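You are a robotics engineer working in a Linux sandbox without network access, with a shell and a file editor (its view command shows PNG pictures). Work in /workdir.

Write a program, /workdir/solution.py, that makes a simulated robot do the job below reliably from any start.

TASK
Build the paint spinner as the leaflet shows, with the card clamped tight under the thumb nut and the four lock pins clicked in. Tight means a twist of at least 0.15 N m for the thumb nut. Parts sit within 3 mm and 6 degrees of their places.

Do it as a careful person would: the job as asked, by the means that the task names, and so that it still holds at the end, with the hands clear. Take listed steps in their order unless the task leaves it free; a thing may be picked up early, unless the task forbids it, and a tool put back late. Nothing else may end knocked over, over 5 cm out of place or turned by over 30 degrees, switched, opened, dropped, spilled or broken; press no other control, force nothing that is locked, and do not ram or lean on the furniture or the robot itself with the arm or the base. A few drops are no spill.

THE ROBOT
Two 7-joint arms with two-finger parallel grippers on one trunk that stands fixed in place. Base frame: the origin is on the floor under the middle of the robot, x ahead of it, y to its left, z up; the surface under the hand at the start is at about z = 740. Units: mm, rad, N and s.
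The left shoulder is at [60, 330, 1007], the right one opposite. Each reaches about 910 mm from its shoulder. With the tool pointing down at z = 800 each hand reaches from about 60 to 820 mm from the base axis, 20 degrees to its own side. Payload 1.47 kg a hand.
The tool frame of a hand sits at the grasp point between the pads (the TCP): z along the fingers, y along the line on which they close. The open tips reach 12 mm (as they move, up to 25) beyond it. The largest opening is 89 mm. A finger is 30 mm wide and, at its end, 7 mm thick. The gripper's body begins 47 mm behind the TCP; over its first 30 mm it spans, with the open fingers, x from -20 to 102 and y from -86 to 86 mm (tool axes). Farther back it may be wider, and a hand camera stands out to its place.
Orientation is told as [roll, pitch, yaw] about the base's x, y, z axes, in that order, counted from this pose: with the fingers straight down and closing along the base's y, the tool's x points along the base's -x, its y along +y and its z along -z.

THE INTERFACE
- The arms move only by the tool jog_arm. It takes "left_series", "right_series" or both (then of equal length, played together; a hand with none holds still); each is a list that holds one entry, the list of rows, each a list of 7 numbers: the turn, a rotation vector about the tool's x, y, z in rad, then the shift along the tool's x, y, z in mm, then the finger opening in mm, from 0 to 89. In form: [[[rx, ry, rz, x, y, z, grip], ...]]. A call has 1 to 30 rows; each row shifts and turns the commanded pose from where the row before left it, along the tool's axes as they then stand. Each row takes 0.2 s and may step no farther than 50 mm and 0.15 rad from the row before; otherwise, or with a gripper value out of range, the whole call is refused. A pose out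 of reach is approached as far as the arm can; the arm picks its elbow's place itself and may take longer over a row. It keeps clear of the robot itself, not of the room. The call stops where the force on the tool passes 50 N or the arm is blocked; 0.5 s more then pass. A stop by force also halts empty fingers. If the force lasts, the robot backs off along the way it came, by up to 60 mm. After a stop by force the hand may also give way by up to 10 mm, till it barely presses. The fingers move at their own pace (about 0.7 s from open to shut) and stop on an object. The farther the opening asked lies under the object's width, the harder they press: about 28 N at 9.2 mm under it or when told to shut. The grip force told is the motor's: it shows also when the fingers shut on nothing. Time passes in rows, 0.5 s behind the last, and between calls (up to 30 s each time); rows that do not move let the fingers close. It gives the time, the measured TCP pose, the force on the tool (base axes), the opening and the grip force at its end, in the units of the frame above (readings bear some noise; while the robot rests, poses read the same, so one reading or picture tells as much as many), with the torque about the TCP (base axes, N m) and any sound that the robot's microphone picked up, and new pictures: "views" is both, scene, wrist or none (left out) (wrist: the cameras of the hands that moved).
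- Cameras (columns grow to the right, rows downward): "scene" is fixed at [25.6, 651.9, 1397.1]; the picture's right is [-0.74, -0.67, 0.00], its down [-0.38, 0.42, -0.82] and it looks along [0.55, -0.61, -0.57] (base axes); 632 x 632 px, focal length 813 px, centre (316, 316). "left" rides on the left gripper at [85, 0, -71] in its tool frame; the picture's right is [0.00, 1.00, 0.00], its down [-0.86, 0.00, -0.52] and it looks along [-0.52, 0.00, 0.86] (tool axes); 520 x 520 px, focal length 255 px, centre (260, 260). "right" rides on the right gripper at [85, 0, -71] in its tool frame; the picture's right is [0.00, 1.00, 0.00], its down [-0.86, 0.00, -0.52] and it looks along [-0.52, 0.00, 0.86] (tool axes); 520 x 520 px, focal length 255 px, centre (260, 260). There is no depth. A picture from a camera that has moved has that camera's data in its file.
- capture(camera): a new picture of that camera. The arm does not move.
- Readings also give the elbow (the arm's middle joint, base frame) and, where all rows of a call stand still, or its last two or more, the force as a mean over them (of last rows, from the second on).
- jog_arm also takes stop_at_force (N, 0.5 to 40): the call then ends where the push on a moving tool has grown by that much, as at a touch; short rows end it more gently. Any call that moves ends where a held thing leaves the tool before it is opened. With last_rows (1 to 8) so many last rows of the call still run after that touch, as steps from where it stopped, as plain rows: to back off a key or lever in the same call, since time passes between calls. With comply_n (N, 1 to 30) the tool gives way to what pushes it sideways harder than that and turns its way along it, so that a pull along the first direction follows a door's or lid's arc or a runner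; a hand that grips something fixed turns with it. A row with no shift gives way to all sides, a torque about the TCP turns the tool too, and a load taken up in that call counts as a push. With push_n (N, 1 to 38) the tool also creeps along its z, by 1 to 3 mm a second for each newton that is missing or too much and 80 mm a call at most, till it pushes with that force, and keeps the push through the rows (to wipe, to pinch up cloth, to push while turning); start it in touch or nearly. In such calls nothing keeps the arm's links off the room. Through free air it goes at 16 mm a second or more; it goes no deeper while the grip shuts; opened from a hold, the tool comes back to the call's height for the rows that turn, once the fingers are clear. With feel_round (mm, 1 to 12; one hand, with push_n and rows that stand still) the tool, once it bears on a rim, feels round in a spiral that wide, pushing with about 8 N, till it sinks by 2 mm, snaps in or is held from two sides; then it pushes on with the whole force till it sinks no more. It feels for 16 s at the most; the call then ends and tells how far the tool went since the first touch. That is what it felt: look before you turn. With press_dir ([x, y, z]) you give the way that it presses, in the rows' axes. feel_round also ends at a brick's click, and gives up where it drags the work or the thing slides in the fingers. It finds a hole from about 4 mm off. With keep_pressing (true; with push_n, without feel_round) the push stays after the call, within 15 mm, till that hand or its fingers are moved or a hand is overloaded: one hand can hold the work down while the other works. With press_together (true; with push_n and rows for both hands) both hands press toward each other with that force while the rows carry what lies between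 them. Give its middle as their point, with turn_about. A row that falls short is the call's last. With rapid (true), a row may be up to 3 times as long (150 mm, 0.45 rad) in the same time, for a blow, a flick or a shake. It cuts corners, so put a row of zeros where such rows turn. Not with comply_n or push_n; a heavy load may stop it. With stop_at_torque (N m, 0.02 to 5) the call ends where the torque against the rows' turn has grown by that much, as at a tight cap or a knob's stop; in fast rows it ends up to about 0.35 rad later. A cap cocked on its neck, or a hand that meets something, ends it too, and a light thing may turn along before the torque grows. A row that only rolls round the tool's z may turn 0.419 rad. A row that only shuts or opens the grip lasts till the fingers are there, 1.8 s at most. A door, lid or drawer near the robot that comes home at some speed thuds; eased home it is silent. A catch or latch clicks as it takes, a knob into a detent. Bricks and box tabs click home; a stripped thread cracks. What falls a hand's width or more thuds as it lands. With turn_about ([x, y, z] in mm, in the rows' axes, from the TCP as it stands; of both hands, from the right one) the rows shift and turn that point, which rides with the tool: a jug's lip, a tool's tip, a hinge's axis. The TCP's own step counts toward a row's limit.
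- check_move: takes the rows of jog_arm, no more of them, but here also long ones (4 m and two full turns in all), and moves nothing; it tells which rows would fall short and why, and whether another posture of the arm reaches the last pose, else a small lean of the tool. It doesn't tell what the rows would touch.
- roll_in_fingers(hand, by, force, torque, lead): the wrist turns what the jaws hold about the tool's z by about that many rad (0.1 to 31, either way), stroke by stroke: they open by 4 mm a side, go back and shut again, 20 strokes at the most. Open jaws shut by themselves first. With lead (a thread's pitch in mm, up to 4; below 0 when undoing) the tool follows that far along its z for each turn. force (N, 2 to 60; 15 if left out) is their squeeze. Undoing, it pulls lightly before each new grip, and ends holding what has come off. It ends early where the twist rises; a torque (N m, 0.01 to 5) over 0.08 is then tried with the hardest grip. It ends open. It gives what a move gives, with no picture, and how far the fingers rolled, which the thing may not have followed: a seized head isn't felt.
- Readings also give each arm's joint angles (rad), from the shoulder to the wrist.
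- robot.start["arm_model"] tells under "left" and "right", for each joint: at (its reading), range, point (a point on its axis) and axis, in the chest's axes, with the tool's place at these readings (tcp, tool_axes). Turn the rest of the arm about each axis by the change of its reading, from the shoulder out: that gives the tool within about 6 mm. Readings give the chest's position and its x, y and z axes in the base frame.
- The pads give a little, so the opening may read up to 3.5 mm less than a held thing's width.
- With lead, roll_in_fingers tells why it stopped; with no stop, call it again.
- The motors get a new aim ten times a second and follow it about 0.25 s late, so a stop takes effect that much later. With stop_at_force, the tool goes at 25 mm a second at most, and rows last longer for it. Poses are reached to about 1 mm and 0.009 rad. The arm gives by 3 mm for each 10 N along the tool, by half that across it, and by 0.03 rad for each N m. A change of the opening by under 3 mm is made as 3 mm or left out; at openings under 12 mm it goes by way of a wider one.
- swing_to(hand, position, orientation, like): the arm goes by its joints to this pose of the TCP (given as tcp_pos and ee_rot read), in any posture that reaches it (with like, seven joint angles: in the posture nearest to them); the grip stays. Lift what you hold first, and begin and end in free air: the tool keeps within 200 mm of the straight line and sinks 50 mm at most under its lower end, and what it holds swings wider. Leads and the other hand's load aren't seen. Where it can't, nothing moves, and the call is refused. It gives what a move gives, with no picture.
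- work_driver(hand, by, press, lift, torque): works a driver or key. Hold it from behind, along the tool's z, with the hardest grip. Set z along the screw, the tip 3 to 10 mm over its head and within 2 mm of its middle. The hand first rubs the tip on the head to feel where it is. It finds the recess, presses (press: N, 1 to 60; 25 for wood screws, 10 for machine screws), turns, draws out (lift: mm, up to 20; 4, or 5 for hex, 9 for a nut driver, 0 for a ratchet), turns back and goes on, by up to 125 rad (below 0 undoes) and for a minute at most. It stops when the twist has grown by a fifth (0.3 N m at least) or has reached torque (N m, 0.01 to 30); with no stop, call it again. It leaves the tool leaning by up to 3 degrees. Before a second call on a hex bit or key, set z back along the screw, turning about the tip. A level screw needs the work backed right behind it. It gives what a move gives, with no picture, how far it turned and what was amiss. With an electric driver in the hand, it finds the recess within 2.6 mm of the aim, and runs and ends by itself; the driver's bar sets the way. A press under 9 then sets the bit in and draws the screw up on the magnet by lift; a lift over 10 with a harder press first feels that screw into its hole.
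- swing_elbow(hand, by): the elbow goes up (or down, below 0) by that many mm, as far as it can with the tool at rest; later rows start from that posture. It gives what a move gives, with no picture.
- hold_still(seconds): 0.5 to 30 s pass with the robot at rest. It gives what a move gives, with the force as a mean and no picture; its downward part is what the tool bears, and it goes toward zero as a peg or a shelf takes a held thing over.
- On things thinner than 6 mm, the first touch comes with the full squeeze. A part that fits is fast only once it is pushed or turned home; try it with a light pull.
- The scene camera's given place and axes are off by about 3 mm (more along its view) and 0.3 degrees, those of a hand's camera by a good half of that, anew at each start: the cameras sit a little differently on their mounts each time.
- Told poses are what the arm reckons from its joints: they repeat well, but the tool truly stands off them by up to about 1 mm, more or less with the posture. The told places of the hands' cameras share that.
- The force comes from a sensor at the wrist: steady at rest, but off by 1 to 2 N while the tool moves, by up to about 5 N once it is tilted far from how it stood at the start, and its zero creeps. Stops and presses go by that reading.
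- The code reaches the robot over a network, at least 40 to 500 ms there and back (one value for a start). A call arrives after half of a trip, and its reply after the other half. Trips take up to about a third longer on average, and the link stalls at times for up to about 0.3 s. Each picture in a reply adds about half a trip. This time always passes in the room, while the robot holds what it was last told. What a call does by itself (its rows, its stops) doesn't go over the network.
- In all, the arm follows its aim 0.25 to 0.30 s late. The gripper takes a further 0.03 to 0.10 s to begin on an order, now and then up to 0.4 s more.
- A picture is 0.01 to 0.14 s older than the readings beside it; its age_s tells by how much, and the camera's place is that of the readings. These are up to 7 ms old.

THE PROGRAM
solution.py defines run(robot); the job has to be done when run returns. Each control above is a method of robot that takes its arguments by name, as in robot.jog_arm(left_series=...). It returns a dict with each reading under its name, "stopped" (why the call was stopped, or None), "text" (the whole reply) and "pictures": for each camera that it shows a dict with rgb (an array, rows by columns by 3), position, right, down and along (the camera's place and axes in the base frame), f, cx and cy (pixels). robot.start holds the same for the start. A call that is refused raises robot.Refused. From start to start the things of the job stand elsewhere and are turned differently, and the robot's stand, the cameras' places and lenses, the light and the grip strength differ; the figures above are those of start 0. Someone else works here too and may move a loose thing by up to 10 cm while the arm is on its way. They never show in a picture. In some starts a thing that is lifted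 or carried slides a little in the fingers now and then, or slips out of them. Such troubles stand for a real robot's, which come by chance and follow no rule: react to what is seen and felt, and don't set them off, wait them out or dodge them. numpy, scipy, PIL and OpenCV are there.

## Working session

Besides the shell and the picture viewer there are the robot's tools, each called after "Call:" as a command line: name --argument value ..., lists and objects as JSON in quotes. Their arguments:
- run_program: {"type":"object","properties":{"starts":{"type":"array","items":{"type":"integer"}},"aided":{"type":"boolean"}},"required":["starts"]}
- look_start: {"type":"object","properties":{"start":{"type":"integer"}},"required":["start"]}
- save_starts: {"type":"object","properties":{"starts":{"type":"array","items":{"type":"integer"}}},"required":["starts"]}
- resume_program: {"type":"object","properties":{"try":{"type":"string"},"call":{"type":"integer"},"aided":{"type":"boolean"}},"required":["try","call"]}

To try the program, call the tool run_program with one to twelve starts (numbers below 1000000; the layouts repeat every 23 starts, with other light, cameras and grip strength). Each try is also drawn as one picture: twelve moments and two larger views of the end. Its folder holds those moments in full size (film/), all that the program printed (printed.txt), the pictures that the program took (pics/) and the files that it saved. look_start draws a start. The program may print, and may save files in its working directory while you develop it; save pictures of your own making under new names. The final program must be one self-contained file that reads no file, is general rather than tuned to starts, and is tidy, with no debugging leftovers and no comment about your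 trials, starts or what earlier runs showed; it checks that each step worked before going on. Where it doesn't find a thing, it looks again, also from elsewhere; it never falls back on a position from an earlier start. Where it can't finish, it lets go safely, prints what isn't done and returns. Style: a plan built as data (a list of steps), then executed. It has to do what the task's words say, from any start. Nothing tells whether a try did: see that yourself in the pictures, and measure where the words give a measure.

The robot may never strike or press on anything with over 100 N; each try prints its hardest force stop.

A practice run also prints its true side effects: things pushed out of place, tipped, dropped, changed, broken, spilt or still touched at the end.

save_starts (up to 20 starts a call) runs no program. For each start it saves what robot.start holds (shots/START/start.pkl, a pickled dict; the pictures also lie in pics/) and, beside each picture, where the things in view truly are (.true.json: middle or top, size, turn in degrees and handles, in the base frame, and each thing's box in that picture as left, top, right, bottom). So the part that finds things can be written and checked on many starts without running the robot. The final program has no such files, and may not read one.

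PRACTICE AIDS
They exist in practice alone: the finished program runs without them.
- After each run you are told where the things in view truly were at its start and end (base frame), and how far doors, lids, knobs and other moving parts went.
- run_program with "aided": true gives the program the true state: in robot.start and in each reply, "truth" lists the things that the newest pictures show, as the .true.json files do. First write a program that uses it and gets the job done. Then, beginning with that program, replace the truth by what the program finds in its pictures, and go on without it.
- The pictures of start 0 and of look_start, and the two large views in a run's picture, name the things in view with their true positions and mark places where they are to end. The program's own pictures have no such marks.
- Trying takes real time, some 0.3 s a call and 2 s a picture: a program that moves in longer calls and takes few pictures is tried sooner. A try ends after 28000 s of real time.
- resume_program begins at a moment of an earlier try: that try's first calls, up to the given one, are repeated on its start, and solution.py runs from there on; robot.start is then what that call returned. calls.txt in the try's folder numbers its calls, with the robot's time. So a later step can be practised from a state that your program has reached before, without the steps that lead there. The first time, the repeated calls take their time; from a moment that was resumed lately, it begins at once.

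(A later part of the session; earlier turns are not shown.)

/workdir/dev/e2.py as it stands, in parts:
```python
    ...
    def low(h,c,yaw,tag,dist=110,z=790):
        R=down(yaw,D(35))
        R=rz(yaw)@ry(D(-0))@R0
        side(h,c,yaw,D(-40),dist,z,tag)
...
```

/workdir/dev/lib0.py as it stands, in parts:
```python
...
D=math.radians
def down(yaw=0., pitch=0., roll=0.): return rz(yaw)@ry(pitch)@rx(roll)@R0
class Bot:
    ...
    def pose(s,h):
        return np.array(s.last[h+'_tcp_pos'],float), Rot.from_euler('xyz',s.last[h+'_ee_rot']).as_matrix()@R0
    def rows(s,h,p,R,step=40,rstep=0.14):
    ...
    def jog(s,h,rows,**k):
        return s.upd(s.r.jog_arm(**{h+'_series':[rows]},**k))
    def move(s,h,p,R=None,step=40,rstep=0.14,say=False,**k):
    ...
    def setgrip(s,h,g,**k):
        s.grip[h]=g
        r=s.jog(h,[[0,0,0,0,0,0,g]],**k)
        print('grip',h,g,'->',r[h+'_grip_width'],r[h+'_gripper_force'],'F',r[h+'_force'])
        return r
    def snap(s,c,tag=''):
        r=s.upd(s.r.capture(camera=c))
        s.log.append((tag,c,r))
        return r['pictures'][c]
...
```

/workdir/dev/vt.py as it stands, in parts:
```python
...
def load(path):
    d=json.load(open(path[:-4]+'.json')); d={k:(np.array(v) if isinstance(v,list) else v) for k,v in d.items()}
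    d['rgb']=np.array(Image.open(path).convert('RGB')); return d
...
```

View /workdir/tmp/a.png

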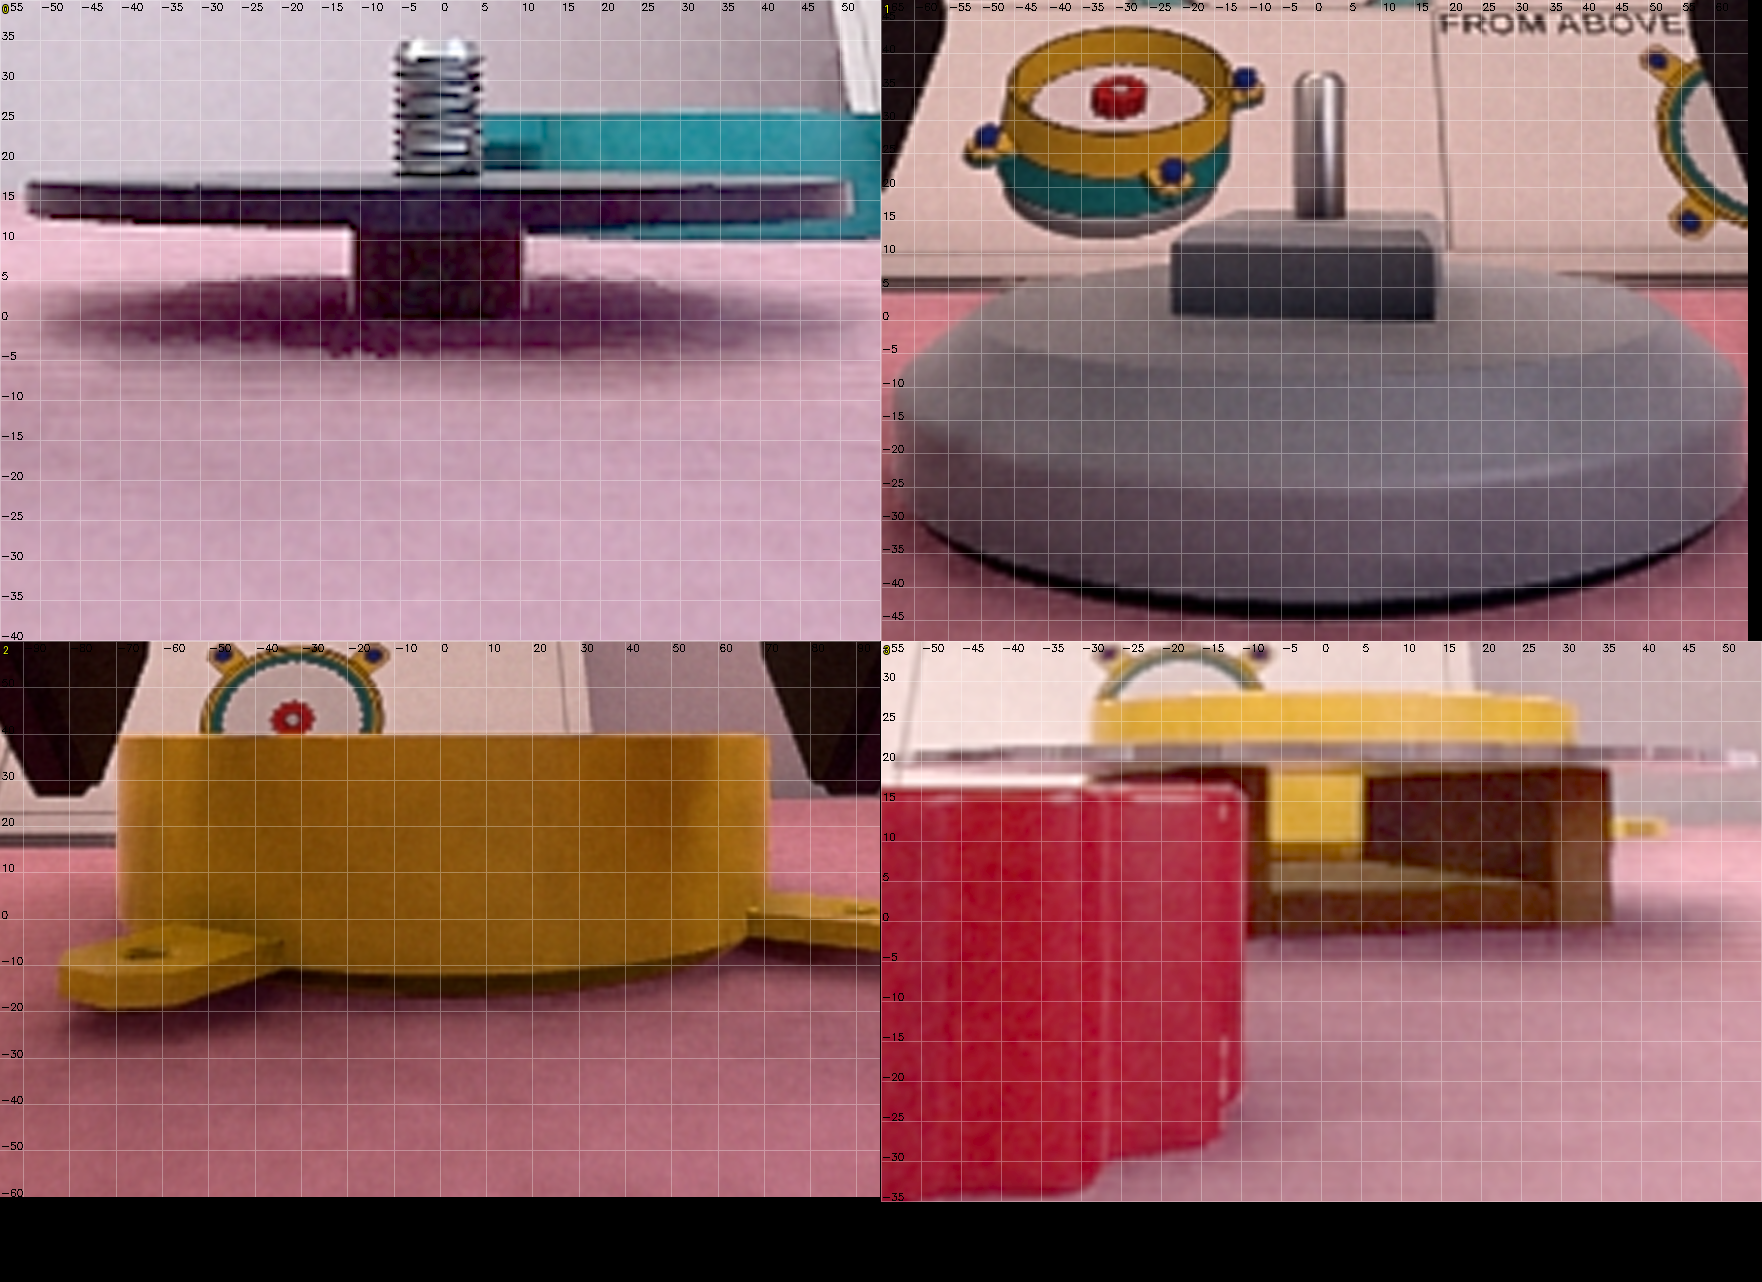

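View /workdir/tmp/b.png

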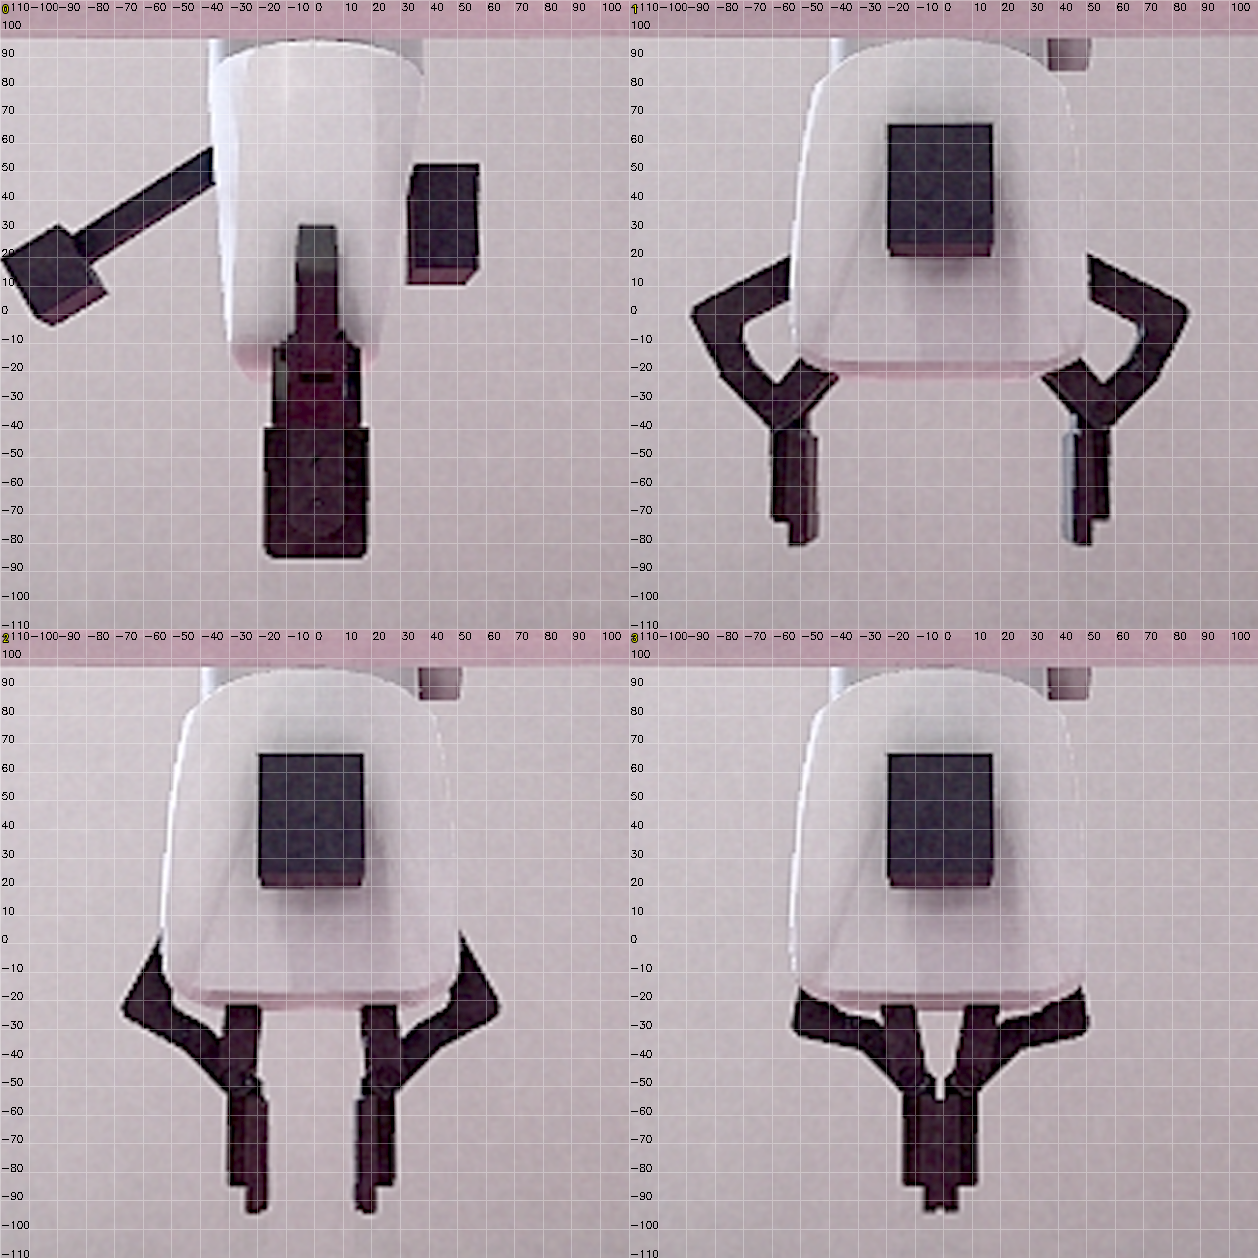

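```bash
cd /workdir; cat > dev/e3.py <<'EOF'
def run(robot):
    b=Bot(robot)
    T={}
    for t in robot.start['truth']: T.setdefault(t['name'],[]).append(t)
    h='right'
    b.move(h,[560,-120,860],down(0),say=True)
    p0=b.pose(h)[0]
    for i in range(3):
        b.jog(h,[[0,0,0,0,0,0,89]]); print('zero',b.pose(h)[0]-p0,b.last[h+'_ee_rot'])
    for d in [0.2]*6+[-0.5]*4+[1.]*3+[-3,3,-3,3]:
        b.jog(h,[[0,0,0,0,d,0,89]]); print('step',d,b.pose(h)[0]-p0,b.last[h+'_ee_rot'],b.last['time_s'])
    for i in range(5):
        b.move(h,[580,-100,850],down(0),say=True)
    r=robot.check_move(right_series=[b.rows(h,[800,0,800],down(0),step=200)])
    print({k:v for k,v in r.items()})
    r=robot.check_move(right_series=[b.rows(h,[600,0,800],down(0),step=200)])
    print({k:v for k,v in r.items()})
    for yaw in [1,2,3,4,5,3.14]:
        r=b.move(h,[580,-100,850],down(yaw),rstep=0.14); print(yaw,r['right_joint angles'],r['right_elbow'],r['time_s'],[v for k,v in r.items() if 'allow' in k])
    # fetch the base
    c=np.array(T['spinner base'][0]['centre']); yaw=D(T['spinner base'][0]['yaw'])
    R=down(yaw+math.pi,D(15))
    z=R[:,2]; print(z)
    tip=np.array([c[0],c[1],740+22+6])
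    b.grip[h]=60
    b.move(h,tip-z*24+[0,0,60],R,say=True); b.snap(h)
    b.move(h,tip-z*24,R,say=True,stop_at_force=5)
    b.setgrip(h,0)
    p=b.pose(h)[0]
    b.move(h,p+[0,0,25],R,say=True)
    r=robot.hold_still(seconds=1); print(r['right_force'],r['right_wrist_torque'])
    b.snap(h)
    b.move(h,p+[-80,80,25],R,say=True)
    r=b.move(h,p+[-80,80,-3],R,say=True,stop_at_force=4); print(r['text'])
    b.setgrip(h,60)
    b.move(h,p+[-80,80,125],R,say=True)
    b.snap('scene')
EOF
cat dev/lib0.py dev/e3.py > solution.py
```

```text
(no output)
```

Call:
run_program --starts '[0]' --aided true

```text
start 0: the program ran to its end; ended at 52 s after 46 calls; force stops 0; side effects: none; picture: runs/006_start0/film.png
truly, at the start (base frame, mm): spinner base middle [703.0, -13.0, 768.0], turned -8.0 degrees; drip tub middle [736.0, 238.0, 755.0], turned -9.0 degrees; thrust bearing middle [594.0, -88.0, 745.0], turned -36.0 degrees; spinner platter middle [525.0, 309.0, 757.0], turned 142.0 degrees; spin card middle [536.0, -204.0, 759.0], turned -71.0 degrees; splash collar middle [743.0, -207.0, 759.0], turned -75.0 degrees; thumb nut middle [425.0, -183.0, 747.0], turned -18.0 degrees; lock pin middle [597.0, -41.0, 747.0], turned 59.0 degrees; lock pin middle [804.0, 14.0, 747.0], turned -4.0 degrees; lock pin middle [611.0, -310.0, 747.0], turned 108.0 degrees; lock pin middle [499.0, 202.0, 747.0], turned -105.0 degrees; platter rest middle [505.0, 125.0, 749.0], turned -90.0 degrees; card rest middle [536.0, -204.0, 749.0], turned -71.0 degrees; pin holder middle [505.0, -50.0, 748.0], turned -90.0 degrees
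truly, at the end (base frame, mm): spinner base middle [624.0, 68.0, 768.0], turned -8.0 degrees; drip tub middle [736.0, 238.0, 755.0], turned -9.0 degrees; thrust bearing middle [594.0, -88.0, 745.0], turned -36.0 degrees; spinner platter middle [525.0, 309.0, 757.0], turned 142.0 degrees; spin card middle [536.0, -204.0, 759.0], turned -71.0 degrees; splash collar middle [743.0, -207.0, 759.0], turned -75.0 degrees; thumb nut middle [425.0, -183.0, 747.0], turned -18.0 degrees; lock pin middle [597.0, -41.0, 747.0], turned 59.0 degrees; lock pin middle [804.0, 14.0, 747.0], turned -4.0 degrees; lock pin middle [611.0, -310.0, 747.0], turned 108.0 degrees; lock pin middle [499.0, 202.0, 747.0], turned -105.0 degrees; platter rest middle [505.0, 125.0, 749.0], turned -90.0 degrees; pin holder middle [505.0, -50.0, 748.0], turned -90.0 degrees; card rest middle [536.0, -204.0, 749.0], turned -71.0 degrees; spinner leaflet middle [946.0, -50.0, 873.0], turned -89.0 degrees
]}], 'pictures': {}}
1 [-0.571, 1.175, 1.473, 1.7, -1.192, 1.435, -3.054] [317.1, -433.0, 1115.0] 25.1 [[6.283, 0.0]]
2 [-0.538, 1.613, 1.833, 1.686, -1.588, 1.836, -3.06] [337.8, -437.0, 1008.0] 26.8 [[6.109, 0.0]]
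3 [-0.538, 1.613, 1.831, 1.686, -1.588, 1.836, -3.058] [337.8, -437.0, 1008.0] 27.6 [[6.109, 0.0]]
4 [-0.538, 1.613, 1.831, 1.686, -1.588, 1.836, -3.058] [337.8, -437.0, 1008.0] 28.4 [[6.109, 0.0]]
5 [-0.531, 1.62, 1.84, 1.676, -1.593, 1.845, -0.724] [339.1, -435.0, 1007.2] 32.3 [[3.84, -2.269]]
3.14 [-0.531, 1.637, 1.854, 1.681, -1.609, 1.854, 1.134] [338.1, -434.8, 1001.9] 35.7 [[1.92, -4.189]]
[ 0.26 -0.04 -0.97]
move right [696.85 -12.14 851.18] err [ 0.45 -1.56 -0.68] rot [ 0.12  0.09 -0.14] stop None F [-0.2, 0.4, 0.1]
move right [696.85 -12.14 791.18] err [-0.15  1.44  0.82] rot [ 0.12  0.09 -0.14] stop None F [-0.3, 0.1, 0.2]
grip right 0 -> 36.0 27.9 F [2.6, -1.6, 1.3]
move right [696.9 -11.8 817.3] err [-0.9  0.4 -5.6] rot [-0.01  0.74 -0.03] stop None F [-0.5, 0.3, -8.8]
[-0.3, 0.2, -6.9] [-0.03, 0.0, 0.01]
move right [616.9  68.2 817.3] err [ 0.3 -0.4  3.6] rot [ 0.21 -0.1   0.23] stop None F [-0.8, -0.2, -6.6]
move right [616.9  68.2 789.3] err [1.1 0.4 3.1] rot [-0.1  -0.29 -0.18] stop stopped in row 1 (right hand): the force on the tool changed by as much as was asked; the commanded pose now lies on the row's line, as far along as the tool got F [-0.5, 0.5, -5.2]
time_s: 49.4
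left_tcp_pos: [440.7, 141.3, 1018.3]
left_ee_rot: [0.0, 0.0, -0.002]
left_force: [0.1, 0.3, 0.1]
left_wrist_torque: [-0.05, 0.01, 0.0]
left_grip_width: 88.8
left_gripper_force: 0.0
left_joint angles: [0.702, -0.183, -0.223, 2.084, -0.042, 1.237, -2.646]
left_elbow: [65.0, 341.1, 1303.9]
right_tcp_pos: [618.0, 68.6, 792.4]
right_ee_rot: [0.001, 0.267, 2.999]
right_force: [-0.5, 0.5, -5.2]
right_wrist_torque: [-0.01, 0.04, -0.01]
right_grip_width: 36.0
right_gripper_force: 27.7
right_joint angles: [-0.068, 1.618, 1.682, 1.346, -1.908, 1.627, 1.396]
right_elbow: [355.9, -298.1, 999.1]
right joints allow a turn about the tool's z of: [1.745, -4.363]
chest position: [0.1, -0.1, 1006.9]
chest axes: [[1.0, 0.0, -0.0001], [0.0, 1.0, 0.0], [0.0001, 0.0, 1.0]]
stopped in row 1 (right hand): the force on the tool changed by as much as was asked; the commanded pose now lies on the row's line, as far along as the tool got
grip right 60 -> 59.6 0.1 F [-0.5, 0.5, 0.2]
move right [616.9  68.2 917.3] err [-0.2 -0.5 -1.4] rot [-0.1  -0.29 -0.18] stop None F [-0.3, 0.0, -0.1]
```

```bash
cd /workdir; head -42 runs/006_start0/printed.txt | cut -c1-900
```

```text
move right [ 560 -120  860] err [ 0.3 -0.4  0.6] rot [-0.23  0.23  0.  ] stop None F [-0.1, 0.3, 0.5]
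zero [-0.6  0.   0.1] [0.0, 0.002, 0.0]
zero [-0.6  0.   0.1] [0.0, 0.002, 0.0]
zero [-0.5  0.   0.1] [0.0, 0.002, 0.0]
step 0.2 [-0.6  0.4  0.2] [0.0, 0.002, 0.002] 5.0
step 0.2 [-0.4  1.4 -0.5] [0.0, 0.002, 0.002] 5.8
step 0.2 [-0.2  0.7 -0.4] [0.0, 0.002, 0.0] 6.6
step 0.2 [-0.2  0.7 -0.4] [0.0, 0.002, 0.0] 7.4
step 0.2 [-0.2  0.7 -0.4] [0.0, 0.002, 0.0] 8.2
step 0.2 [-0.2  0.7 -0.4] [0.0, 0.002, 0.0] 9.0
step -0.5 [-0.2  0.7 -0.4] [0.0, 0.002, 0.0] 9.8
step -0.5 [-0.2  0.7 -0.4] [0.0, 0.002, 0.0] 10.6
step -0.5 [-0.7  0.2 -0.5] [0.0, 0.002, 0.0] 11.3
step -0.5 [ 0.  -0.7 -0.5] [0.0, 0.002, 0.0] 12.2
step 1.0 [-0.1  0.9 -0.4] [0.0, 0.002, 0.0] 12.9
step 1.0 [ 0.   0.8 -0.4] [0.0, 0.002, 0.0] 13.7
step 1.0 [ 0.   2.2 -0.5] [0.0, 0.002, 0.0] 14.5
step -3 [ 0.  -0.7 -0.4] [0.0, 0.002, 0.0] 15.3
step 3 [-0.3  2.8 -0.2] [0.0, 0.002, 0.0] 16.1
step -3 [-0.2 -0.3 -0.2] [0.0, 0.002, 0.0] 16.9
step 3 [-0.2  2.7 -0.6] [0.0, 0.002, 0.0] 17.7
move right [ 580 -100  850] err [-0.1 -0.6 -0.2] rot [-0.11  0.11  0.  ] stop None F [-0.6, 0.2, 0.0]
move right [ 580 -100  850] err [0.4 0.1 1. ] rot [ 0.29 -0.29  0.  ] stop None F [-0.3, 0.4, 0.0]
move right [ 580 -100  850] err [ 0.  -0.4 -0.4] rot [0.   0.11 0.  ] stop None F [-0.2, -0.1, 0.2]
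move right [ 580 -100  850] err [-0.2 -0.4 -0.3] rot [0.   0.11 0.  ] stop None F [-0.4, 0.4, -0.1]
move right [ 580 -100  850] err [ 0.5  0.6 -0.3] rot [0.   0.11 0.  ] stop None F [-0.2, 0.4, 0.2]
{'stopped': None, 'text': 'right hand would fall short: row 2 (row 2: the arm is stretched; short by 89.0 mm and 0.0 rad; no clear posture reaches the last pose from here)', 'right hand would fall short': 'row 2 (row 2: the arm is stretched; short by 89.0 mm and 0.0 rad; no clear posture reaches the last pose from here)', 'truth': [{'name': 'spinner base', 'centre': [703.0, -13.0, 768.0], 'size': [120.0, 120.0, 56.0], 'yaw': -8.0, 'tilt': 0, 'foot_top_z': [740.0, 796.0]}, {'name': 'drip tub', 'centre': [736.0, 238.0, 755.0], 'size': [137.0, 137.0, 30.0], 'yaw': -9.0, 'tilt': 0, 'foot_top_z': [740.0, 770.0]}, {'name': 'thrust bearing', 'centre': [594.0, -88.0, 745.0], 'size': [24.0, 24.0, 10.0], 'yaw': -36.0, 'tilt': 0, 'foot_top_z': [740.0, 750.0]}, {'name': 'spinner platter', 'centre': [525.0, 309.0, 757.0], 'size': [100.0, 100.0, 34.0], 'yaw': 142.0, 'tilt': 0, 'foot_top_z': [740.0, 77
{'stopped': None, 'text': 'every row is in reach', 'every row is in reach': '', 'truth': [{'name': 'spinner base', 'centre': [703.0, -13.0, 768.0], 'size': [120.0, 120.0, 56.0], 'yaw': -8.0, 'tilt': 0, 'foot_top_z': [740.0, 796.0]}, {'name': 'drip tub', 'centre': [736.0, 238.0, 755.0], 'size': [137.0, 137.0, 30.0], 'yaw': -9.0, 'tilt': 0, 'foot_top_z': [740.0, 770.0]}, {'name': 'thrust bearing', 'centre': [594.0, -88.0, 745.0], 'size': [24.0, 24.0, 10.0], 'yaw': -36.0, 'tilt': 0, 'foot_top_z': [740.0, 750.0]}, {'name': 'spinner platter', 'centre': [525.0, 309.0, 757.0], 'size': [100.0, 100.0, 34.0], 'yaw': 142.0, 'tilt': 0, 'foot_top_z': [740.0, 774.0]}, {'name': 'spin card', 'centre': [536.0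, -204.0, 759.0], 'size': [103.0, 103.0, 2.0], 'yaw': -71.0, 'tilt': 0, 'foot_top_z': [758.0, 759.0]}, {'name': 'splash collar', 'centre': [743.0, -207.0, 759.0], 'size': [137.0, 137.0, 39.0], 'yaw':
1 [-0.571, 1.175, 1.473, 1.7, -1.192, 1.435, -3.054] [317.1, -433.0, 1115.0] 25.1 [[6.283, 0.0]]
2 [-0.538, 1.613, 1.833, 1.686, -1.588, 1.836, -3.06] [337.8, -437.0, 1008.0] 26.8 [[6.109, 0.0]]
3 [-0.538, 1.613, 1.831, 1.686, -1.588, 1.836, -3.058] [337.8, -437.0, 1008.0] 27.6 [[6.109, 0.0]]
4 [-0.538, 1.613, 1.831, 1.686, -1.588, 1.836, -3.058] [337.8, -437.0, 1008.0] 28.4 [[6.109, 0.0]]
5 [-0.531, 1.62, 1.84, 1.676, -1.593, 1.845, -0.724] [339.1, -435.0, 1007.2] 32.3 [[3.84, -2.269]]
3.14 [-0.531, 1.637, 1.854, 1.681, -1.609, 1.854, 1.134] [338.1, -434.8, 1001.9] 35.7 [[1.92, -4.189]]
[ 0.26 -0.04 -0.97]
move right [696.85 -12.14 851.18] err [ 0.45 -1.56 -0.68] rot [ 0.12  0.09 -0.14] stop None F [-0.2, 0.4, 0.1]
move right [696.85 -12.14 791.18] err [-0.15  1.44  0.82] rot [ 0.12  0.09 -0.14] stop None F [-0.3, 0.1, 0.2]
grip right 0 -> 36.0 27.9 F [2.6, -1.6, 1.3]
move right [696.9 -11.8 817.3] err [-0.9  0.4 -5.6] rot [-0.01  0.74 -0.03] stop None F [-0.5, 0.3, -8.8]
[-0.3, 0.2, -6.9] [-0.03, 0.0, 0.01]
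move right [616.9  68.2 817.3] err [ 0.3 -0.4  3.6] rot [ 0.21 -0.1   0.23] stop None F [-0.8, -0.2, -6.6]
move right [616.9  68.2 789.3] err [1.1 0.4 3.1] rot [-0.1  -0.29 -0.18] stop stopped in row 1 (right hand): the force on the tool changed by as much as was asked; the commanded pose now lies on the row's line, as far along as the tool got F [-0.5, 0.5, -5.2]
```

```bash
cd /workdir; python3 - <<'EOF'
import pickle
d=pickle.load(open('shots/0/start.pkl','rb'))
open('dev/model0.py','w').write('MODEL0 = '+repr(d['arm_model'])+'\n')
EOF
cat > dev/p1_motion.py <<'EOF'
import math

import cv2
import numpy as np
from scipy.spatial.transform import Rotation

rad = math.radians
UP = np.array([0.0, 0.0, 1.0])
FINGERS_DOWN = np.diag([-1.0, 1.0, -1.0])
SIDES = ("left", "right")


class Trouble(Exception):
    """A step did not work."""


# ---------------------------------------------------------------- geometry

def vec(*values):
    return np.array(values, float)


def length(v):
    return float(np.linalg.norm(v))


def unit(v):
    return np.asarray(v, float) / max(length(v), 1e-9)


def heading(angle):
    return vec(math.cos(angle), math.sin(angle), 0.0)


def bearing_of(v):
    return math.atan2(v[1], v[0])


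def wrap(angle, period=2 * math.pi):
    return (angle + period / 2) % period - period / 2


def turn(rotvec):
    return cv2.Rodrigues(np.asarray(rotvec, float))[0]


def rotvec_of(matrix):
    return Rotation.from_matrix(matrix).as_rotvec()


def spin(angle):
    return turn(UP * angle)


def turn_between(a, b):
    """The smallest turn that takes direction a to direction b."""
    axis = np.cross(unit(a), unit(b))
    return turn(unit(axis) * math.atan2(length(axis), float(unit(a) @ unit(b))))


def tool_axes(camera_side, lean=0.0, lean_to=None):
    """Fingers down with the camera toward camera_side, then leant to point toward lean_to."""
    toward = heading(camera_side if lean_to is None else lean_to)
    return turn(np.cross(toward, UP) * lean) @ spin(camera_side + math.pi) @ FINGERS_DOWN


def tip_reach(opening):
    """How far the fingertips stand beyond the TCP."""
    return math.sqrt(51.0 ** 2 - (opening / 2 - 11.0) ** 2) - 26.3


class Chain:
    """The kinematics of one arm."""

    def __init__(self, model, chest, chest_axes):
        axes = np.array(chest_axes, float)
        self.zero = np.array(model["at"], float)
        self.low, self.high = np.array(model["range"], float).T
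        self.points = np.array(model["point"], float) @ axes + chest
        self.axes = np.array([unit(a) for a in model["axis"]]) @ axes
        self.tcp = np.array(model["tcp"], float) @ axes + chest
        u, _, vt = np.linalg.svd((np.array(model["tool_axes"], float) @ axes).T)
        self.tool = u @ vt
        self.shoulder = self.points[0]

    def forward(self, q):
        rot, shift = np.eye(3), np.zeros(3)
        points, axes = np.empty((7, 3)), np.empty((7, 3))
        for i in range(7):
            points[i], axes[i] = rot @ self.points[i] + shift, rot @ self.axes[i]
            rot = turn(axes[i] * (q[i] - self.zero[i])) @ rot
            shift = points[i] - rot @ self.points[i]
        return rot @ self.tcp + shift, rot @ self.tool, points, axes

    def solve(self, q, p, rot, rounds=12, tidy=0.0):
        """Joint angles near q for a pose, and by how many mm they miss it."""
        q = np.array(q, float)
        for _ in range(rounds):
            at, axes_now, points, axes = self.forward(q)
            error = np.r_[(p - at) / 300, cv2.Rodrigues(rot @ axes_now.T)[0].ravel()]
            if length(error) < 1e-3 and not tidy:
                break
            jac = np.vstack([np.cross(axes, at - points).T / 300, axes.T])
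            inverse = jac.T @ np.linalg.inv(jac @ jac.T + 1e-3 * np.eye(6))
            step = inverse @ error
            if tidy:
                wish = np.zeros(7)
                wish[2] = -tidy * q[2]
                step += wish - inverse @ (jac @ wish)
            q = q + step * min(1.0, 0.5 / max(np.abs(step).max(), 1e-9))
            q[:6] = np.clip(q[:6], self.low[:6], self.high[:6])
        return q, 300 * length(error)

    def posture(self, p, rot):
        """The elbow-up joint angles for a pose, and by how many mm they miss it."""
        side = np.sign(self.axes[0][2])
        wrist = p - 200 * rot[:, 2] - self.shoulder
        q = vec(side * bearing_of(wrist), 0.5, 0.0, 1.6, 0.0, 1.0, 0.0)
        at, start = self.forward(q)[:2]
        lean = turn_between(start[:, 2], rot[:, 2])
        roll = rotvec_of((lean @ start).T @ rot)[2]
        q[6] += roll * np.sign(self.axes[6] @ self.tool[:, 2])
        q, miss = self.solve(q, p, rot, rounds=25, tidy=0.3)
        q[6] = wrap(q[6])
        return q, miss
EOF
cat > dev/t_kin.py <<'EOF'
import sys,pickle,time; sys.path.insert(0,'dev')
from p1_motion import *
np.set_printoptions(precision=3, suppress=True, linewidth=160)
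d=pickle.load(open('shots/0/start.pkl','rb'))
C={s:Chain(d['arm_model'][s],np.array(d['chest position']),d['chest axes']) for s in SIDES}
for s in range(0,23,5):
    e=pickle.load(open(f'shots/{s}/start.pkl','rb'))
    for h in SIDES:
        p,R,_,_=C[h].forward(e[h+'_joint angles']); print(s,h,p-e[h+'_tcp_pos'],rotvec_of(R@FINGERS_DOWN.T))
print(C['right'].forward([-0.068, 1.618, 1.682, 1.346, -1.908, 1.627, 1.396])[0],[618.0, 68.6, 792.4])
for h,sg in (('left',1),('right',-1)):
  for p,R in [((600,0,800),tool_axes(0)),((600,0,800),tool_axes(math.pi)),((600,sg*300,800),tool_axes(0)),((400,sg*300,780),tool_axes(0)),((800,0,780),tool_axes(0,rad(30),-sg*.4)),((705,sg*30,893),tool_axes(0)),((500,sg*200,765),tool_axes(math.pi/2,rad(57),0)),((500,sg*200,765),tool_axes(0,rad(57),-sg*math.pi/2))]:
    t=time.time(); q,m=C[h].posture(vec(*p),R); print(h,p,q,round(m,1),C[h].forward(q)[2][3],round(time.time()-t,3))
EOF
python3 dev/t_kin.py
```

```text
0 left [-0.315 -0.208 -0.219] [-0.     0.001 -0.001]
0 right [-0.155 -0.585 -0.647] [-0.001  0.001 -0.001]
5 left [ 0.124  0.484 -0.116] [ 0.001  0.    -0.001]
5 right [-0.177 -0.255 -0.656] [-0.002  0.004 -0.003]
10 left [-0.252 -0.583  0.092] [ 0.     0.    -0.002]
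10 right [ 0.344 -0.043  0.178] [ 0.    -0.001 -0.001]
15 left [ 0.155  0.467 -0.21 ] [-0.     0.001  0.001]
15 right [-0.005  0.02   0.211] [0.002 0.004 0.001]
20 left [ 0.096 -0.001 -0.045] [ 0.001 -0.001 -0.001]
20 right [-0.008  0.218  0.02 ] [ 0.    -0.    -0.001]
[618.289  67.677 792.14 ] [618.0, 68.6, 792.4]
left (600, 0, 800) [ 0.548  0.736 -0.     1.474 -0.     0.932  0.548] 0.0 [ 261.097  207.06  1188.807] 0.004
left (600, 0, 800) [ 0.548  0.736  0.     1.474 -0.     0.932 -2.593] 0.0 [ 261.076  207.018 1188.802] 0.004
left (600, 300, 800) [ 0.055  0.456 -0.     1.943 -0.     0.742  0.055] 0.0 [ 235.971  320.148 1246.803] 0.004
left (400, 300, 780) [ 0.087 -0.023 -0.     2.712 -0.     0.452  0.088] 0.0 [ 105.799  325.86  1300.98 ] 0.004
left (800, 0, 780) [ 0.421  1.168 -0.002  0.967 -0.02   0.483  0.436] 0.0 [ 324.816  211.252 1073.408] 0.004
left (705, 30, 893) [ 0.435  1.186 -0.     0.402  0.     1.553  0.435] 0.2 [ 324.176  207.079 1068.175] 0.004
left (500, 200, 765) [ 0.811  0.758 -0.247  2.673  0.449 -1.145  1.895] 0.2 [ 233.539  165.91  1184.685] 0.004
left (500, 200, 765) [-0.113  0.525  0.014  2.184  1.216  1.088 -1.08 ] 0.0 [ 251.227  350.794 1234.081] 0.004
right (600, 0, 800) [ 0.549  0.737  0.     1.473 -0.     0.932  0.549] 0.0 [ 261.086 -207.165 1188.658] 0.004
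right (600, 0, 800) [ 0.549  0.736  0.     1.473 -0.     0.932 -2.593] 0.0 [ 261.071 -207.181 1188.686] 0.004
right (600, -300, 800) [ 0.056  0.456 -0.     1.943 -0.     0.742  0.056] 0.0 [ 235.941 -320.308 1246.774] 0.004
right (400, -300, 780) [ 0.089 -0.022 -0.     2.712 -0.     0.452  0.089] 0.0 [ 105.854 -326.065 1300.99 ] 0.004
right (800, 0, 780) [ 0.422  1.169 -0.002  0.965 -0.02   0.484  0.437] 0.0 [ 324.77  -211.375 1073.065] 0.004
right (705, -30, 893) [ 0.436  1.187  0.     0.4   -0.     1.554  0.436] 0.3 [ 324.113 -207.194 1067.849] 0.004
right (500, -200, 765) [ 0.811  0.758 -0.247  2.672  0.45  -1.144 -1.247] 0.2 [ 233.499 -166.079 1184.611] 0.004
right (500, -200, 765) [-0.112  0.525  0.014  2.184  1.217  1.088 -1.079] 0.0 [ 251.135 -350.921 1234.108] 0.004
```

```bash
cd /workdir; cat > dev/p2_hand.py <<'EOF'


# ---------------------------------------------------------------- moving a hand

class Hand:
    """One arm with its gripper: keeps the commanded pose and turns poses into rows."""

    def __init__(self, rig, side):
        self.rig, self.side = rig, side
        start = rig.reading
        self.chain = Chain(start["arm_model"][side], np.array(start["chest position"]),
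                           start["chest axes"])
        self.grip = 89.0
        self.take_over()

    def read(self, name):
        return np.array(self.rig.reading[f"{self.side}_{name}"], float)

    @property
    def p(self):
        return self.read("tcp_pos")

    @property
    def rot(self):
        return Rotation.from_euler("xyz", self.read("ee_rot")).as_matrix() @ FINGERS_DOWN

    @property
    def joints(self):
        return self.read("joint angles")

    @property
    def opening(self):
        return float(self.read("grip_width"))

    @property
    def force(self):
        return self.read("force")

    def take_over(self):
        self.aim, self.aim_rot = self.p, self.rot

    def route(self, stops, pace, swing=0.13):
        """Poses for rows through the stops, rolling the way round that the last joint allows."""
        poses, p0, rot0, q = [], self.aim, self.aim_rot, self.joints
        for p1, rot1 in stops:
            lean = rotvec_of(turn_between(rot0[:, 2], rot1[:, 2]))
            short = rotvec_of((turn(lean) @ rot0).T @ rot1)[2]
            best = None
            for roll in (short, short - math.copysign(2 * math.pi, short)):
                count = max(1, math.ceil(max(length(p1 - p0) / pace,
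                                             math.hypot(length(lean), roll) / swing)))
                leg = [(p0 + (p1 - p0) * t, turn(lean * t) @ rot0 @ spin(roll * t))
                       for t in np.arange(1, count + 1) / count]
                end, over = q, 0.0
                for pose in leg[len(leg) - 1::-3][::-1]:
                    end = self.chain.solve(end, *pose, rounds=5)[0]
                    over = max(over, abs(end[6]) - self.chain.high[6])
                if best is None or over < best[0]:
                    best = over, leg, end
                if over < 0.02 or abs(short) < 0.2:
                    break
            poses += best[1]
            p0, rot0, q = p1, rot1, best[2]
        return poses

    def rows_for(self, poses, grips=None):
        rows, p0, rot0 = [], self.aim, self.aim_rot
        for i, (p1, rot1) in enumerate(poses):
            grip = self.grip if grips is None else grips[i]
            rows.append([float(v) for v in (*rotvec_of(rot0.T @ rot1), *(rot0.T @ (p1 - p0)), grip)])
            p0, rot0 = p1, rot1
        return rows

    def jog(self, rows, **options):
        return self.rig.call("jog_arm", **{self.side + "_series": [rows]}, **options)

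    def play(self, poses, grips=None, **options):
        """Runs through the poses; tells why it stopped, if it did."""
        for first in range(0, len(poses), 30):
            part = poses[first:first + 30]
            reply = self.jog(self.rows_for(part, grips and grips[first:first + 30]), **options)
            self.aim, self.aim_rot = part[-1]
            if grips:
                self.grip = grips[first + len(part) - 1]
            astray = (length(self.p - self.aim) > 8 or
                      length(rotvec_of(self.rot.T @ self.aim_rot)) > 0.04)
            if reply["stopped"] or astray or "push_n" in options or "comply_n" in options:
                self.take_over()
            if reply["stopped"]:
                return reply["stopped"]
        return None

    def move(self, p, rot=None, pace=35.0, **options):
        rot = self.aim_rot if rot is None else rot
        return self.play(self.route([(np.array(p, float), rot)], pace), **options)

    def shift(self, step, pace=20.0, **options):
        return self.move(self.aim + step, pace=pace, **options)

    def settle(self, p, rot, within=0.4, tries=6):
        """Brings the measured pose onto the wanted one by small corrections."""
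        self.move(p, rot, pace=15.0)
        for _ in range(tries):
            miss, twist = p - self.p, rotvec_of(rot @ self.rot.T)
            if length(miss[:2]) < within and abs(miss[2]) < 2 * within and length(twist) < 0.005:
                return
            self.move(self.aim + 0.7 * miss, turn(0.7 * twist) @ self.aim_rot)

    def set_grip(self, opening):
        self.grip = float(opening)
        self.jog([[0.0] * 6 + [self.grip]])
        return self.opening

    def rest(self, seconds=0.5):
        self.rig.call("hold_still", seconds=seconds)
        return self.force
EOF
cat > dev/x_rig.py <<'EOF'

import pickle
np.set_printoptions(precision=2, suppress=True, linewidth=160)
class Rig:
    def __init__(s, robot):
        s.robot=robot; s.reading=dict(robot.start); s.reading.setdefault('arm_model',MODEL0)
        s.hands={h:Hand(s,h) for h in SIDES}; s.log=[]; s.known={}
        for h in s.hands.values():
            h.grip=0. if h.read('gripper_force')>10 else min(89.,round(h.opening+0.2))
        s.note(s.reading)
    def note(s,r):
        new={}
        for t in r.get('truth') or []: new.setdefault(t['name'],[]).append(t)
        s.known.update(new)
    def call(s,name,**k):
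        r=getattr(s.robot,name)(**k); s.reading.update(r); s.note(r)
        extra=[l for l in r['text'].split('\n') if not l.startswith(('left_','right_','time_s','chest','left joints','right joints','pictures'))]
        if extra and name!='capture': print('   [%s %.1f]'%(name,s.reading['time_s']),' | '.join(extra)[:400])
        return r
    def snap(s,c,tag=''):
        r=s.call('capture',camera=c); s.log.append((tag,c,r)); return r['pictures'][c]
    def T(s,n,i=0): return s.known[n][i]
    def C(s,n,i=0): return np.array(s.known[n][i]['centre'])
    def show(s,*names):
        for n in names:
            for t in s.known[n]: print('  T',n,t['centre'],'yaw',t['yaw'],'tilt',t['tilt'],t['foot_top_z'])
    def save(s): pickle.dump(s.log,open('log.pkl','wb'))
def st(h,tag=''): print(tag,h.side,'p',h.p,'aim',h.aim,'w',h.opening,'F',h.force,'T',h.read('wrist_torque'),'q',h.joints,'t',h.rig.reading['time_s'])
def travel(h,p,rot,z=860):
    z=max(z,p[2]); a=h.aim
    r=h.play(h.route([(vec(a[0],a[1],max(z,a[2])),h.aim_rot),(vec(p[0],p[1],z),rot),(np.array(p,float),rot)],35))
    if r or length(h.p-p)>3: st(h,'TRAVEL MISS %s %s'%(p,r))
EOF
cat > dev/e4.py <<'EOF'
def run(robot):
    g=Rig(robot); L,R=g.hands['left'],g.hands['right']
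    rot=tool_axes(0.3)
    travel(L,vec(620,130,790),rot)
    for w in (89,60,30,15,0):
        L.set_grip(w); L.move(vec(620,130,740+tip_reach(w)+5)); L.rest()
        L.shift(-10*UP,pace=1.0,stop_at_force=2.0); st(L,'touch %d: tip %.2f model %.2f'%(w,L.p[2]-740,tip_reach(w)))
        L.move(vec(620,130,790))
    L.set_grip(60)
    # base
    c=g.C('spinner base'); yaw=rad(g.T('spinner base')['yaw'])
    rot=tool_axes(yaw,rad(12)); tip=vec(c[0],c[1],740+22+5); p=tip-rot[:,2]*24
    travel(L,p+30*UP,rot); L.move(p,pace=10); L.set_grip(0); st(L,'base grip')
    L.shift(25*UP); rot2=tool_axes(0,rad(12)); W=vec(620,60,0); p2=vec(W[0],W[1],767)-rot2[:,2]*24
    L.move(p2+25*UP,rot2,pace=20); L.move(p2+3*UP,pace=10); st(L,'above'); L.shift(-8*UP,pace=1,stop_at_force=5); st(L,'down'); L.set_grip(60); L.shift(40*UP); g.snap('left','base')
    g.show('spinner base')
    W=g.C('spinner base'); byaw=rad(g.T('spinner base')['yaw'])
    # tub
    c=g.C('drip tub'); yaw=rad(g.T('drip tub')['yaw']); yaw=wrap(yaw,math.pi/2)
    # wall toward the robot; closing radial; camera to the side
    L.set_grip(30)
    rot=tool_axes(yaw-math.pi/2); p=c+63*heading(yaw+math.pi); p[2]=740+30-18+24
    travel(L,p+40*UP,rot); g.snap('left','tub pre'); L.move(p,pace=10); L.set_grip(0); st(L,'tub grip'); g.snap('left','tub gripped')
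    L.shift(30*UP); L.rest(); st(L,'tub lifted'); g.snap('left','tub held'); g.show('drip tub')
    rot=tool_axes(byaw-math.pi/2); p=W+63*heading(byaw+math.pi); p[2]=740+12+24+62
    travel(L,p,rot,z=850); g.snap('left','tub high'); g.show('drip tub','spinner base')
    p[2]=740+12+24+38; L.settle(p,rot); g.snap('left','tub low'); g.show('drip tub','spinner base')
    L.shift(-20*UP,pace=1.5,stop_at_force=4); st(L,'tub down'); g.snap('left','tub down'); g.show('drip tub','spinner base')
    L.set_grip(16); L.shift(60*UP); g.snap('left','tub done'); g.show('drip tub','spinner base')
    travel(L,vec(450,330,900),tool_axes(0))
    # bearing
    R.set_grip(45); c=g.C('thrust bearing'); rot=tool_axes(math.pi/2); p=vec(c[0],c[1],740+2+24.5)
    travel(R,p+30*UP,rot); g.snap('right','bearing pre'); R.move(p,pace=10); R.set_grip(0); st(R,'bearing grip'); R.shift(30*UP); g.snap('right','bearing held')
    p=vec(W[0],W[1],740+56+3+2+24.5); travel(R,p,rot); R.settle(p,rot); g.snap('right','bearing hover'); g.show('thrust bearing')
    R.shift(-30*UP,pace=1.5,stop_at_force=4); st(R,'bearing down'); g.snap('right','bearing down'); R.set_grip(36); R.shift(50*UP); g.snap('right','bearing done'); g.show('thrust bearing','drip tub','spinner base')
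    travel(R,vec(450,-330,900),tool_axes(0))
    # platter
    L.set_grip(35); rot=tool_axes(0); c=g.C('spinner platter'); travel(L,vec(c[0],c[1],830),rot); g.snap('left','platter pre'); c=g.C('spinner platter')
    p=vec(c[0],c[1],740+16+3+24.5); L.move(p+30*UP); L.move(p,pace=10); L.set_grip(0); st(L,'platter grip'); L.shift(30*UP); L.rest(); st(L,'lifted'); g.snap('left','platter held')
    p=vec(W[0],W[1],740+56+3+19+24.5); travel(L,p,rot); L.settle(p,rot); g.snap('left','platter hover'); g.show('spinner platter')
    L.shift(-20*UP,pace=1.5,stop_at_force=4); st(L,'platter down'); g.snap('left','platter down'); L.set_grip(30); L.shift(50*UP); g.snap('left','platter done'); g.show('spinner platter','thrust bearing','drip tub','spinner base')
    travel(L,vec(450,330,900),tool_axes(0))
    g.snap('scene'); g.save()
EOF
cat > dev/mk.sh <<'EOF'
#!/bin/bash
cd /workdir; cat dev/p1_motion.py dev/p2_hand.py dev/model0.py dev/x_rig.py dev/$1 > solution.py; python3 -c "import ast;ast.parse(open('solution.py').read())"
EOF
chmod +x dev/mk.sh; dev/mk.sh e4.py
```

```text
(no output)
```

Call:
run_program --starts '[0]' --aided true

```text
start 0: the program ran to its end; ended at 127 s after 103 calls; force stops 0; side effects: none; picture: runs/007_start0/film.png
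truly, at the start (base frame, mm): spinner base middle [703.0, -13.0, 768.0], turned -8.0 degrees; drip tub middle [736.0, 238.0, 755.0], turned -9.0 degrees; thrust bearing middle [594.0, -88.0, 745.0], turned -36.0 degrees; spinner platter middle [525.0, 309.0, 757.0], turned 142.0 degrees; spin card middle [536.0, -204.0, 759.0], turned -71.0 degrees; splash collar middle [743.0, -207.0, 759.0], turned -75.0 degrees; thumb nut middle [425.0, -183.0, 747.0], turned -18.0 degrees; lock pin middle [597.0, -41.0, 747.0], turned 59.0 degrees; lock pin middle [804.0, 14.0, 747.0], turned -4.0 degrees; lock pin middle [611.0, -310.0, 747.0], turned 108.0 degrees; lock pin middle [499.0, 202.0, 747.0], turned -105.0 degrees; platter rest middle [505.0, 125.0, 749.0], turned -90.0 degrees; card rest middle [536.0, -204.0, 749.0], turned -71.0 degrees; pin holder middle [505.0, -50.0, 748.0], turned -90.0 degrees
truly, at the end (base frame, mm): spinner base middle [620.0, 60.0, 768.0], turned 0.0 degrees; drip tub middle [620.0, 60.0, 777.0], turned 0.0 degrees; spinner platter middle [620.0, 60.0, 801.0], turned 142.0 degrees; spin card middle [536.0, -204.0, 759.0], turned -71.0 degrees; splash collar middle [743.0, -207.0, 759.0], turned -75.0 degrees; thumb nut middle [425.0, -183.0, 747.0], turned -18.0 degrees; lock pin middle [597.0, -41.0, 747.0], turned 59.0 degrees; lock pin middle [611.0, -310.0, 747.0], turned 108.0 degrees; lock pin middle [499.0, 202.0, 747.0], turned -105.0 degrees; card rest middle [536.0, -204.0, 749.0], turned -71.0 degrees; platter rest middle [505.0, 125.0, 749.0], turned -90.0 degrees; pin holder middle [505.0, -50.0, 748.0], turned -90.0 degrees
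 tilt 1 [776.0, 808.0]
  T spinner base [620.0, 60.0, 768.0] yaw 0.0 tilt 0 [740.0, 796.0]
   [jog_arm 72.3] stopped in row 6 (left hand): the force on the tool changed by as much as was asked; the commanded pose now lies on the row's line, as far along as the tool got
tub down left p [557.4  60.3 808.1] aim [557.4  60.3 808.1] w 5.2 F [-0.6  0.7 -0.7] T [-0.05  0.09  0.  ] q [ 0.53  0.51 -0.04  1.82  0.03  0.81 -1.1 ] t 72.3
  T drip tub [621.0, 60.0, 786.0] yaw 0.0 tilt 1 [771.0, 802.0]
  T spinner base [620.0, 60.0, 768.0] yaw 0.0 tilt 0 [740.0, 796.0]
  T drip tub [620.0, 60.0, 777.0] yaw 0.0 tilt 0 [762.0, 792.0]
  T spinner base [620.0, 60.0, 768.0] yaw 0.0 tilt 0 [740.0, 796.0]
bearing grip right p [594.3 -88.4 766.8] aim [594.  -88.  766.5] w 23.6 F [-0.6  0.2 -0.1] T [-0.05 -0.08  0.  ] q [ 1.09  0.86 -0.82  1.69  0.76  0.94 -1.6 ] t 86.1
  T thrust bearing [620.0, 60.0, 804.0] yaw -36.0 tilt 0 [799.0, 809.0]
   [jog_arm 95.1] stopped in row 20 (right hand): the force on the tool changed by as much as was asked; the commanded pose now lies on the row's line, as far along as the tool got
bearing down right p [620.9  59.7 800.4] aim [620.9  59.7 800.4] w 23.6 F [-0.5  0.2  0.3] T [-0.02 -0.1   0.  ] q [ 1.02  1.09 -0.78  1.08  0.72  1.22 -1.27] t 95.1
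  T thrust bearing [620.0, 60.0, 779.0] yaw -36.0 tilt 0 [774.0, 784.0]
  T drip tub [620.0, 60.0, 777.0] yaw 0.0 tilt 0 [762.0, 792.0]
  T spinner base [620.0, 60.0, 768.0] yaw 0.0 tilt 0 [740.0, 796.0]
platter grip left p [524.9 308.7 783.9] aim [525.  309.  783.5] w 11.6 F [ 0.1 -0.1 -0.1] T [ 0.03 -0.01  0.  ] q [ 0.28  0.3  -0.23  2.26  0.11  0.59 -0.03] t 107.2
lifted left p [524.7 308.9 813.2] aim [525.  309.  813.5] w 11.6 F [ 0.5 -0.5 -1.2] T [0.08 0.06 0.  ] q [ 0.29  0.23 -0.24  2.25  0.08  0.67 -0.01] t 109.3
  T spinner platter [620.0, 60.0, 816.0] yaw 142.0 tilt 0 [799.0, 833.0]
   [jog_arm 121.3] stopped in row 13 (left hand): the force on the tool changed by as much as was asked; the commanded pose now lies on the row's line, as far along as the tool got
platter down left p [620.4  59.5 828. ] aim [620.4  59.5 828. ] w 11.6 F [ 0.2 -0.1  0.2] T [0.01 0.01 0.  ] q [ 0.52  0.66 -0.08  1.52  0.06  0.97  0.42] t 121.3
  T spinner platter [620.0, 60.0, 801.0] yaw 142.0 tilt 0 [784.0, 818.0]
  T thrust bearing [620.0, 60.0, 779.0] yaw -36.0 tilt 0 [774.0, 784.0]
  T drip tub [620.0, 60.0, 777.0] yaw 0.0 tilt 0 [762.0, 792.0]
  T spinner base [620.0, 60.0, 768.0] yaw 0.0 tilt 0 [740.0, 796.0]
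```

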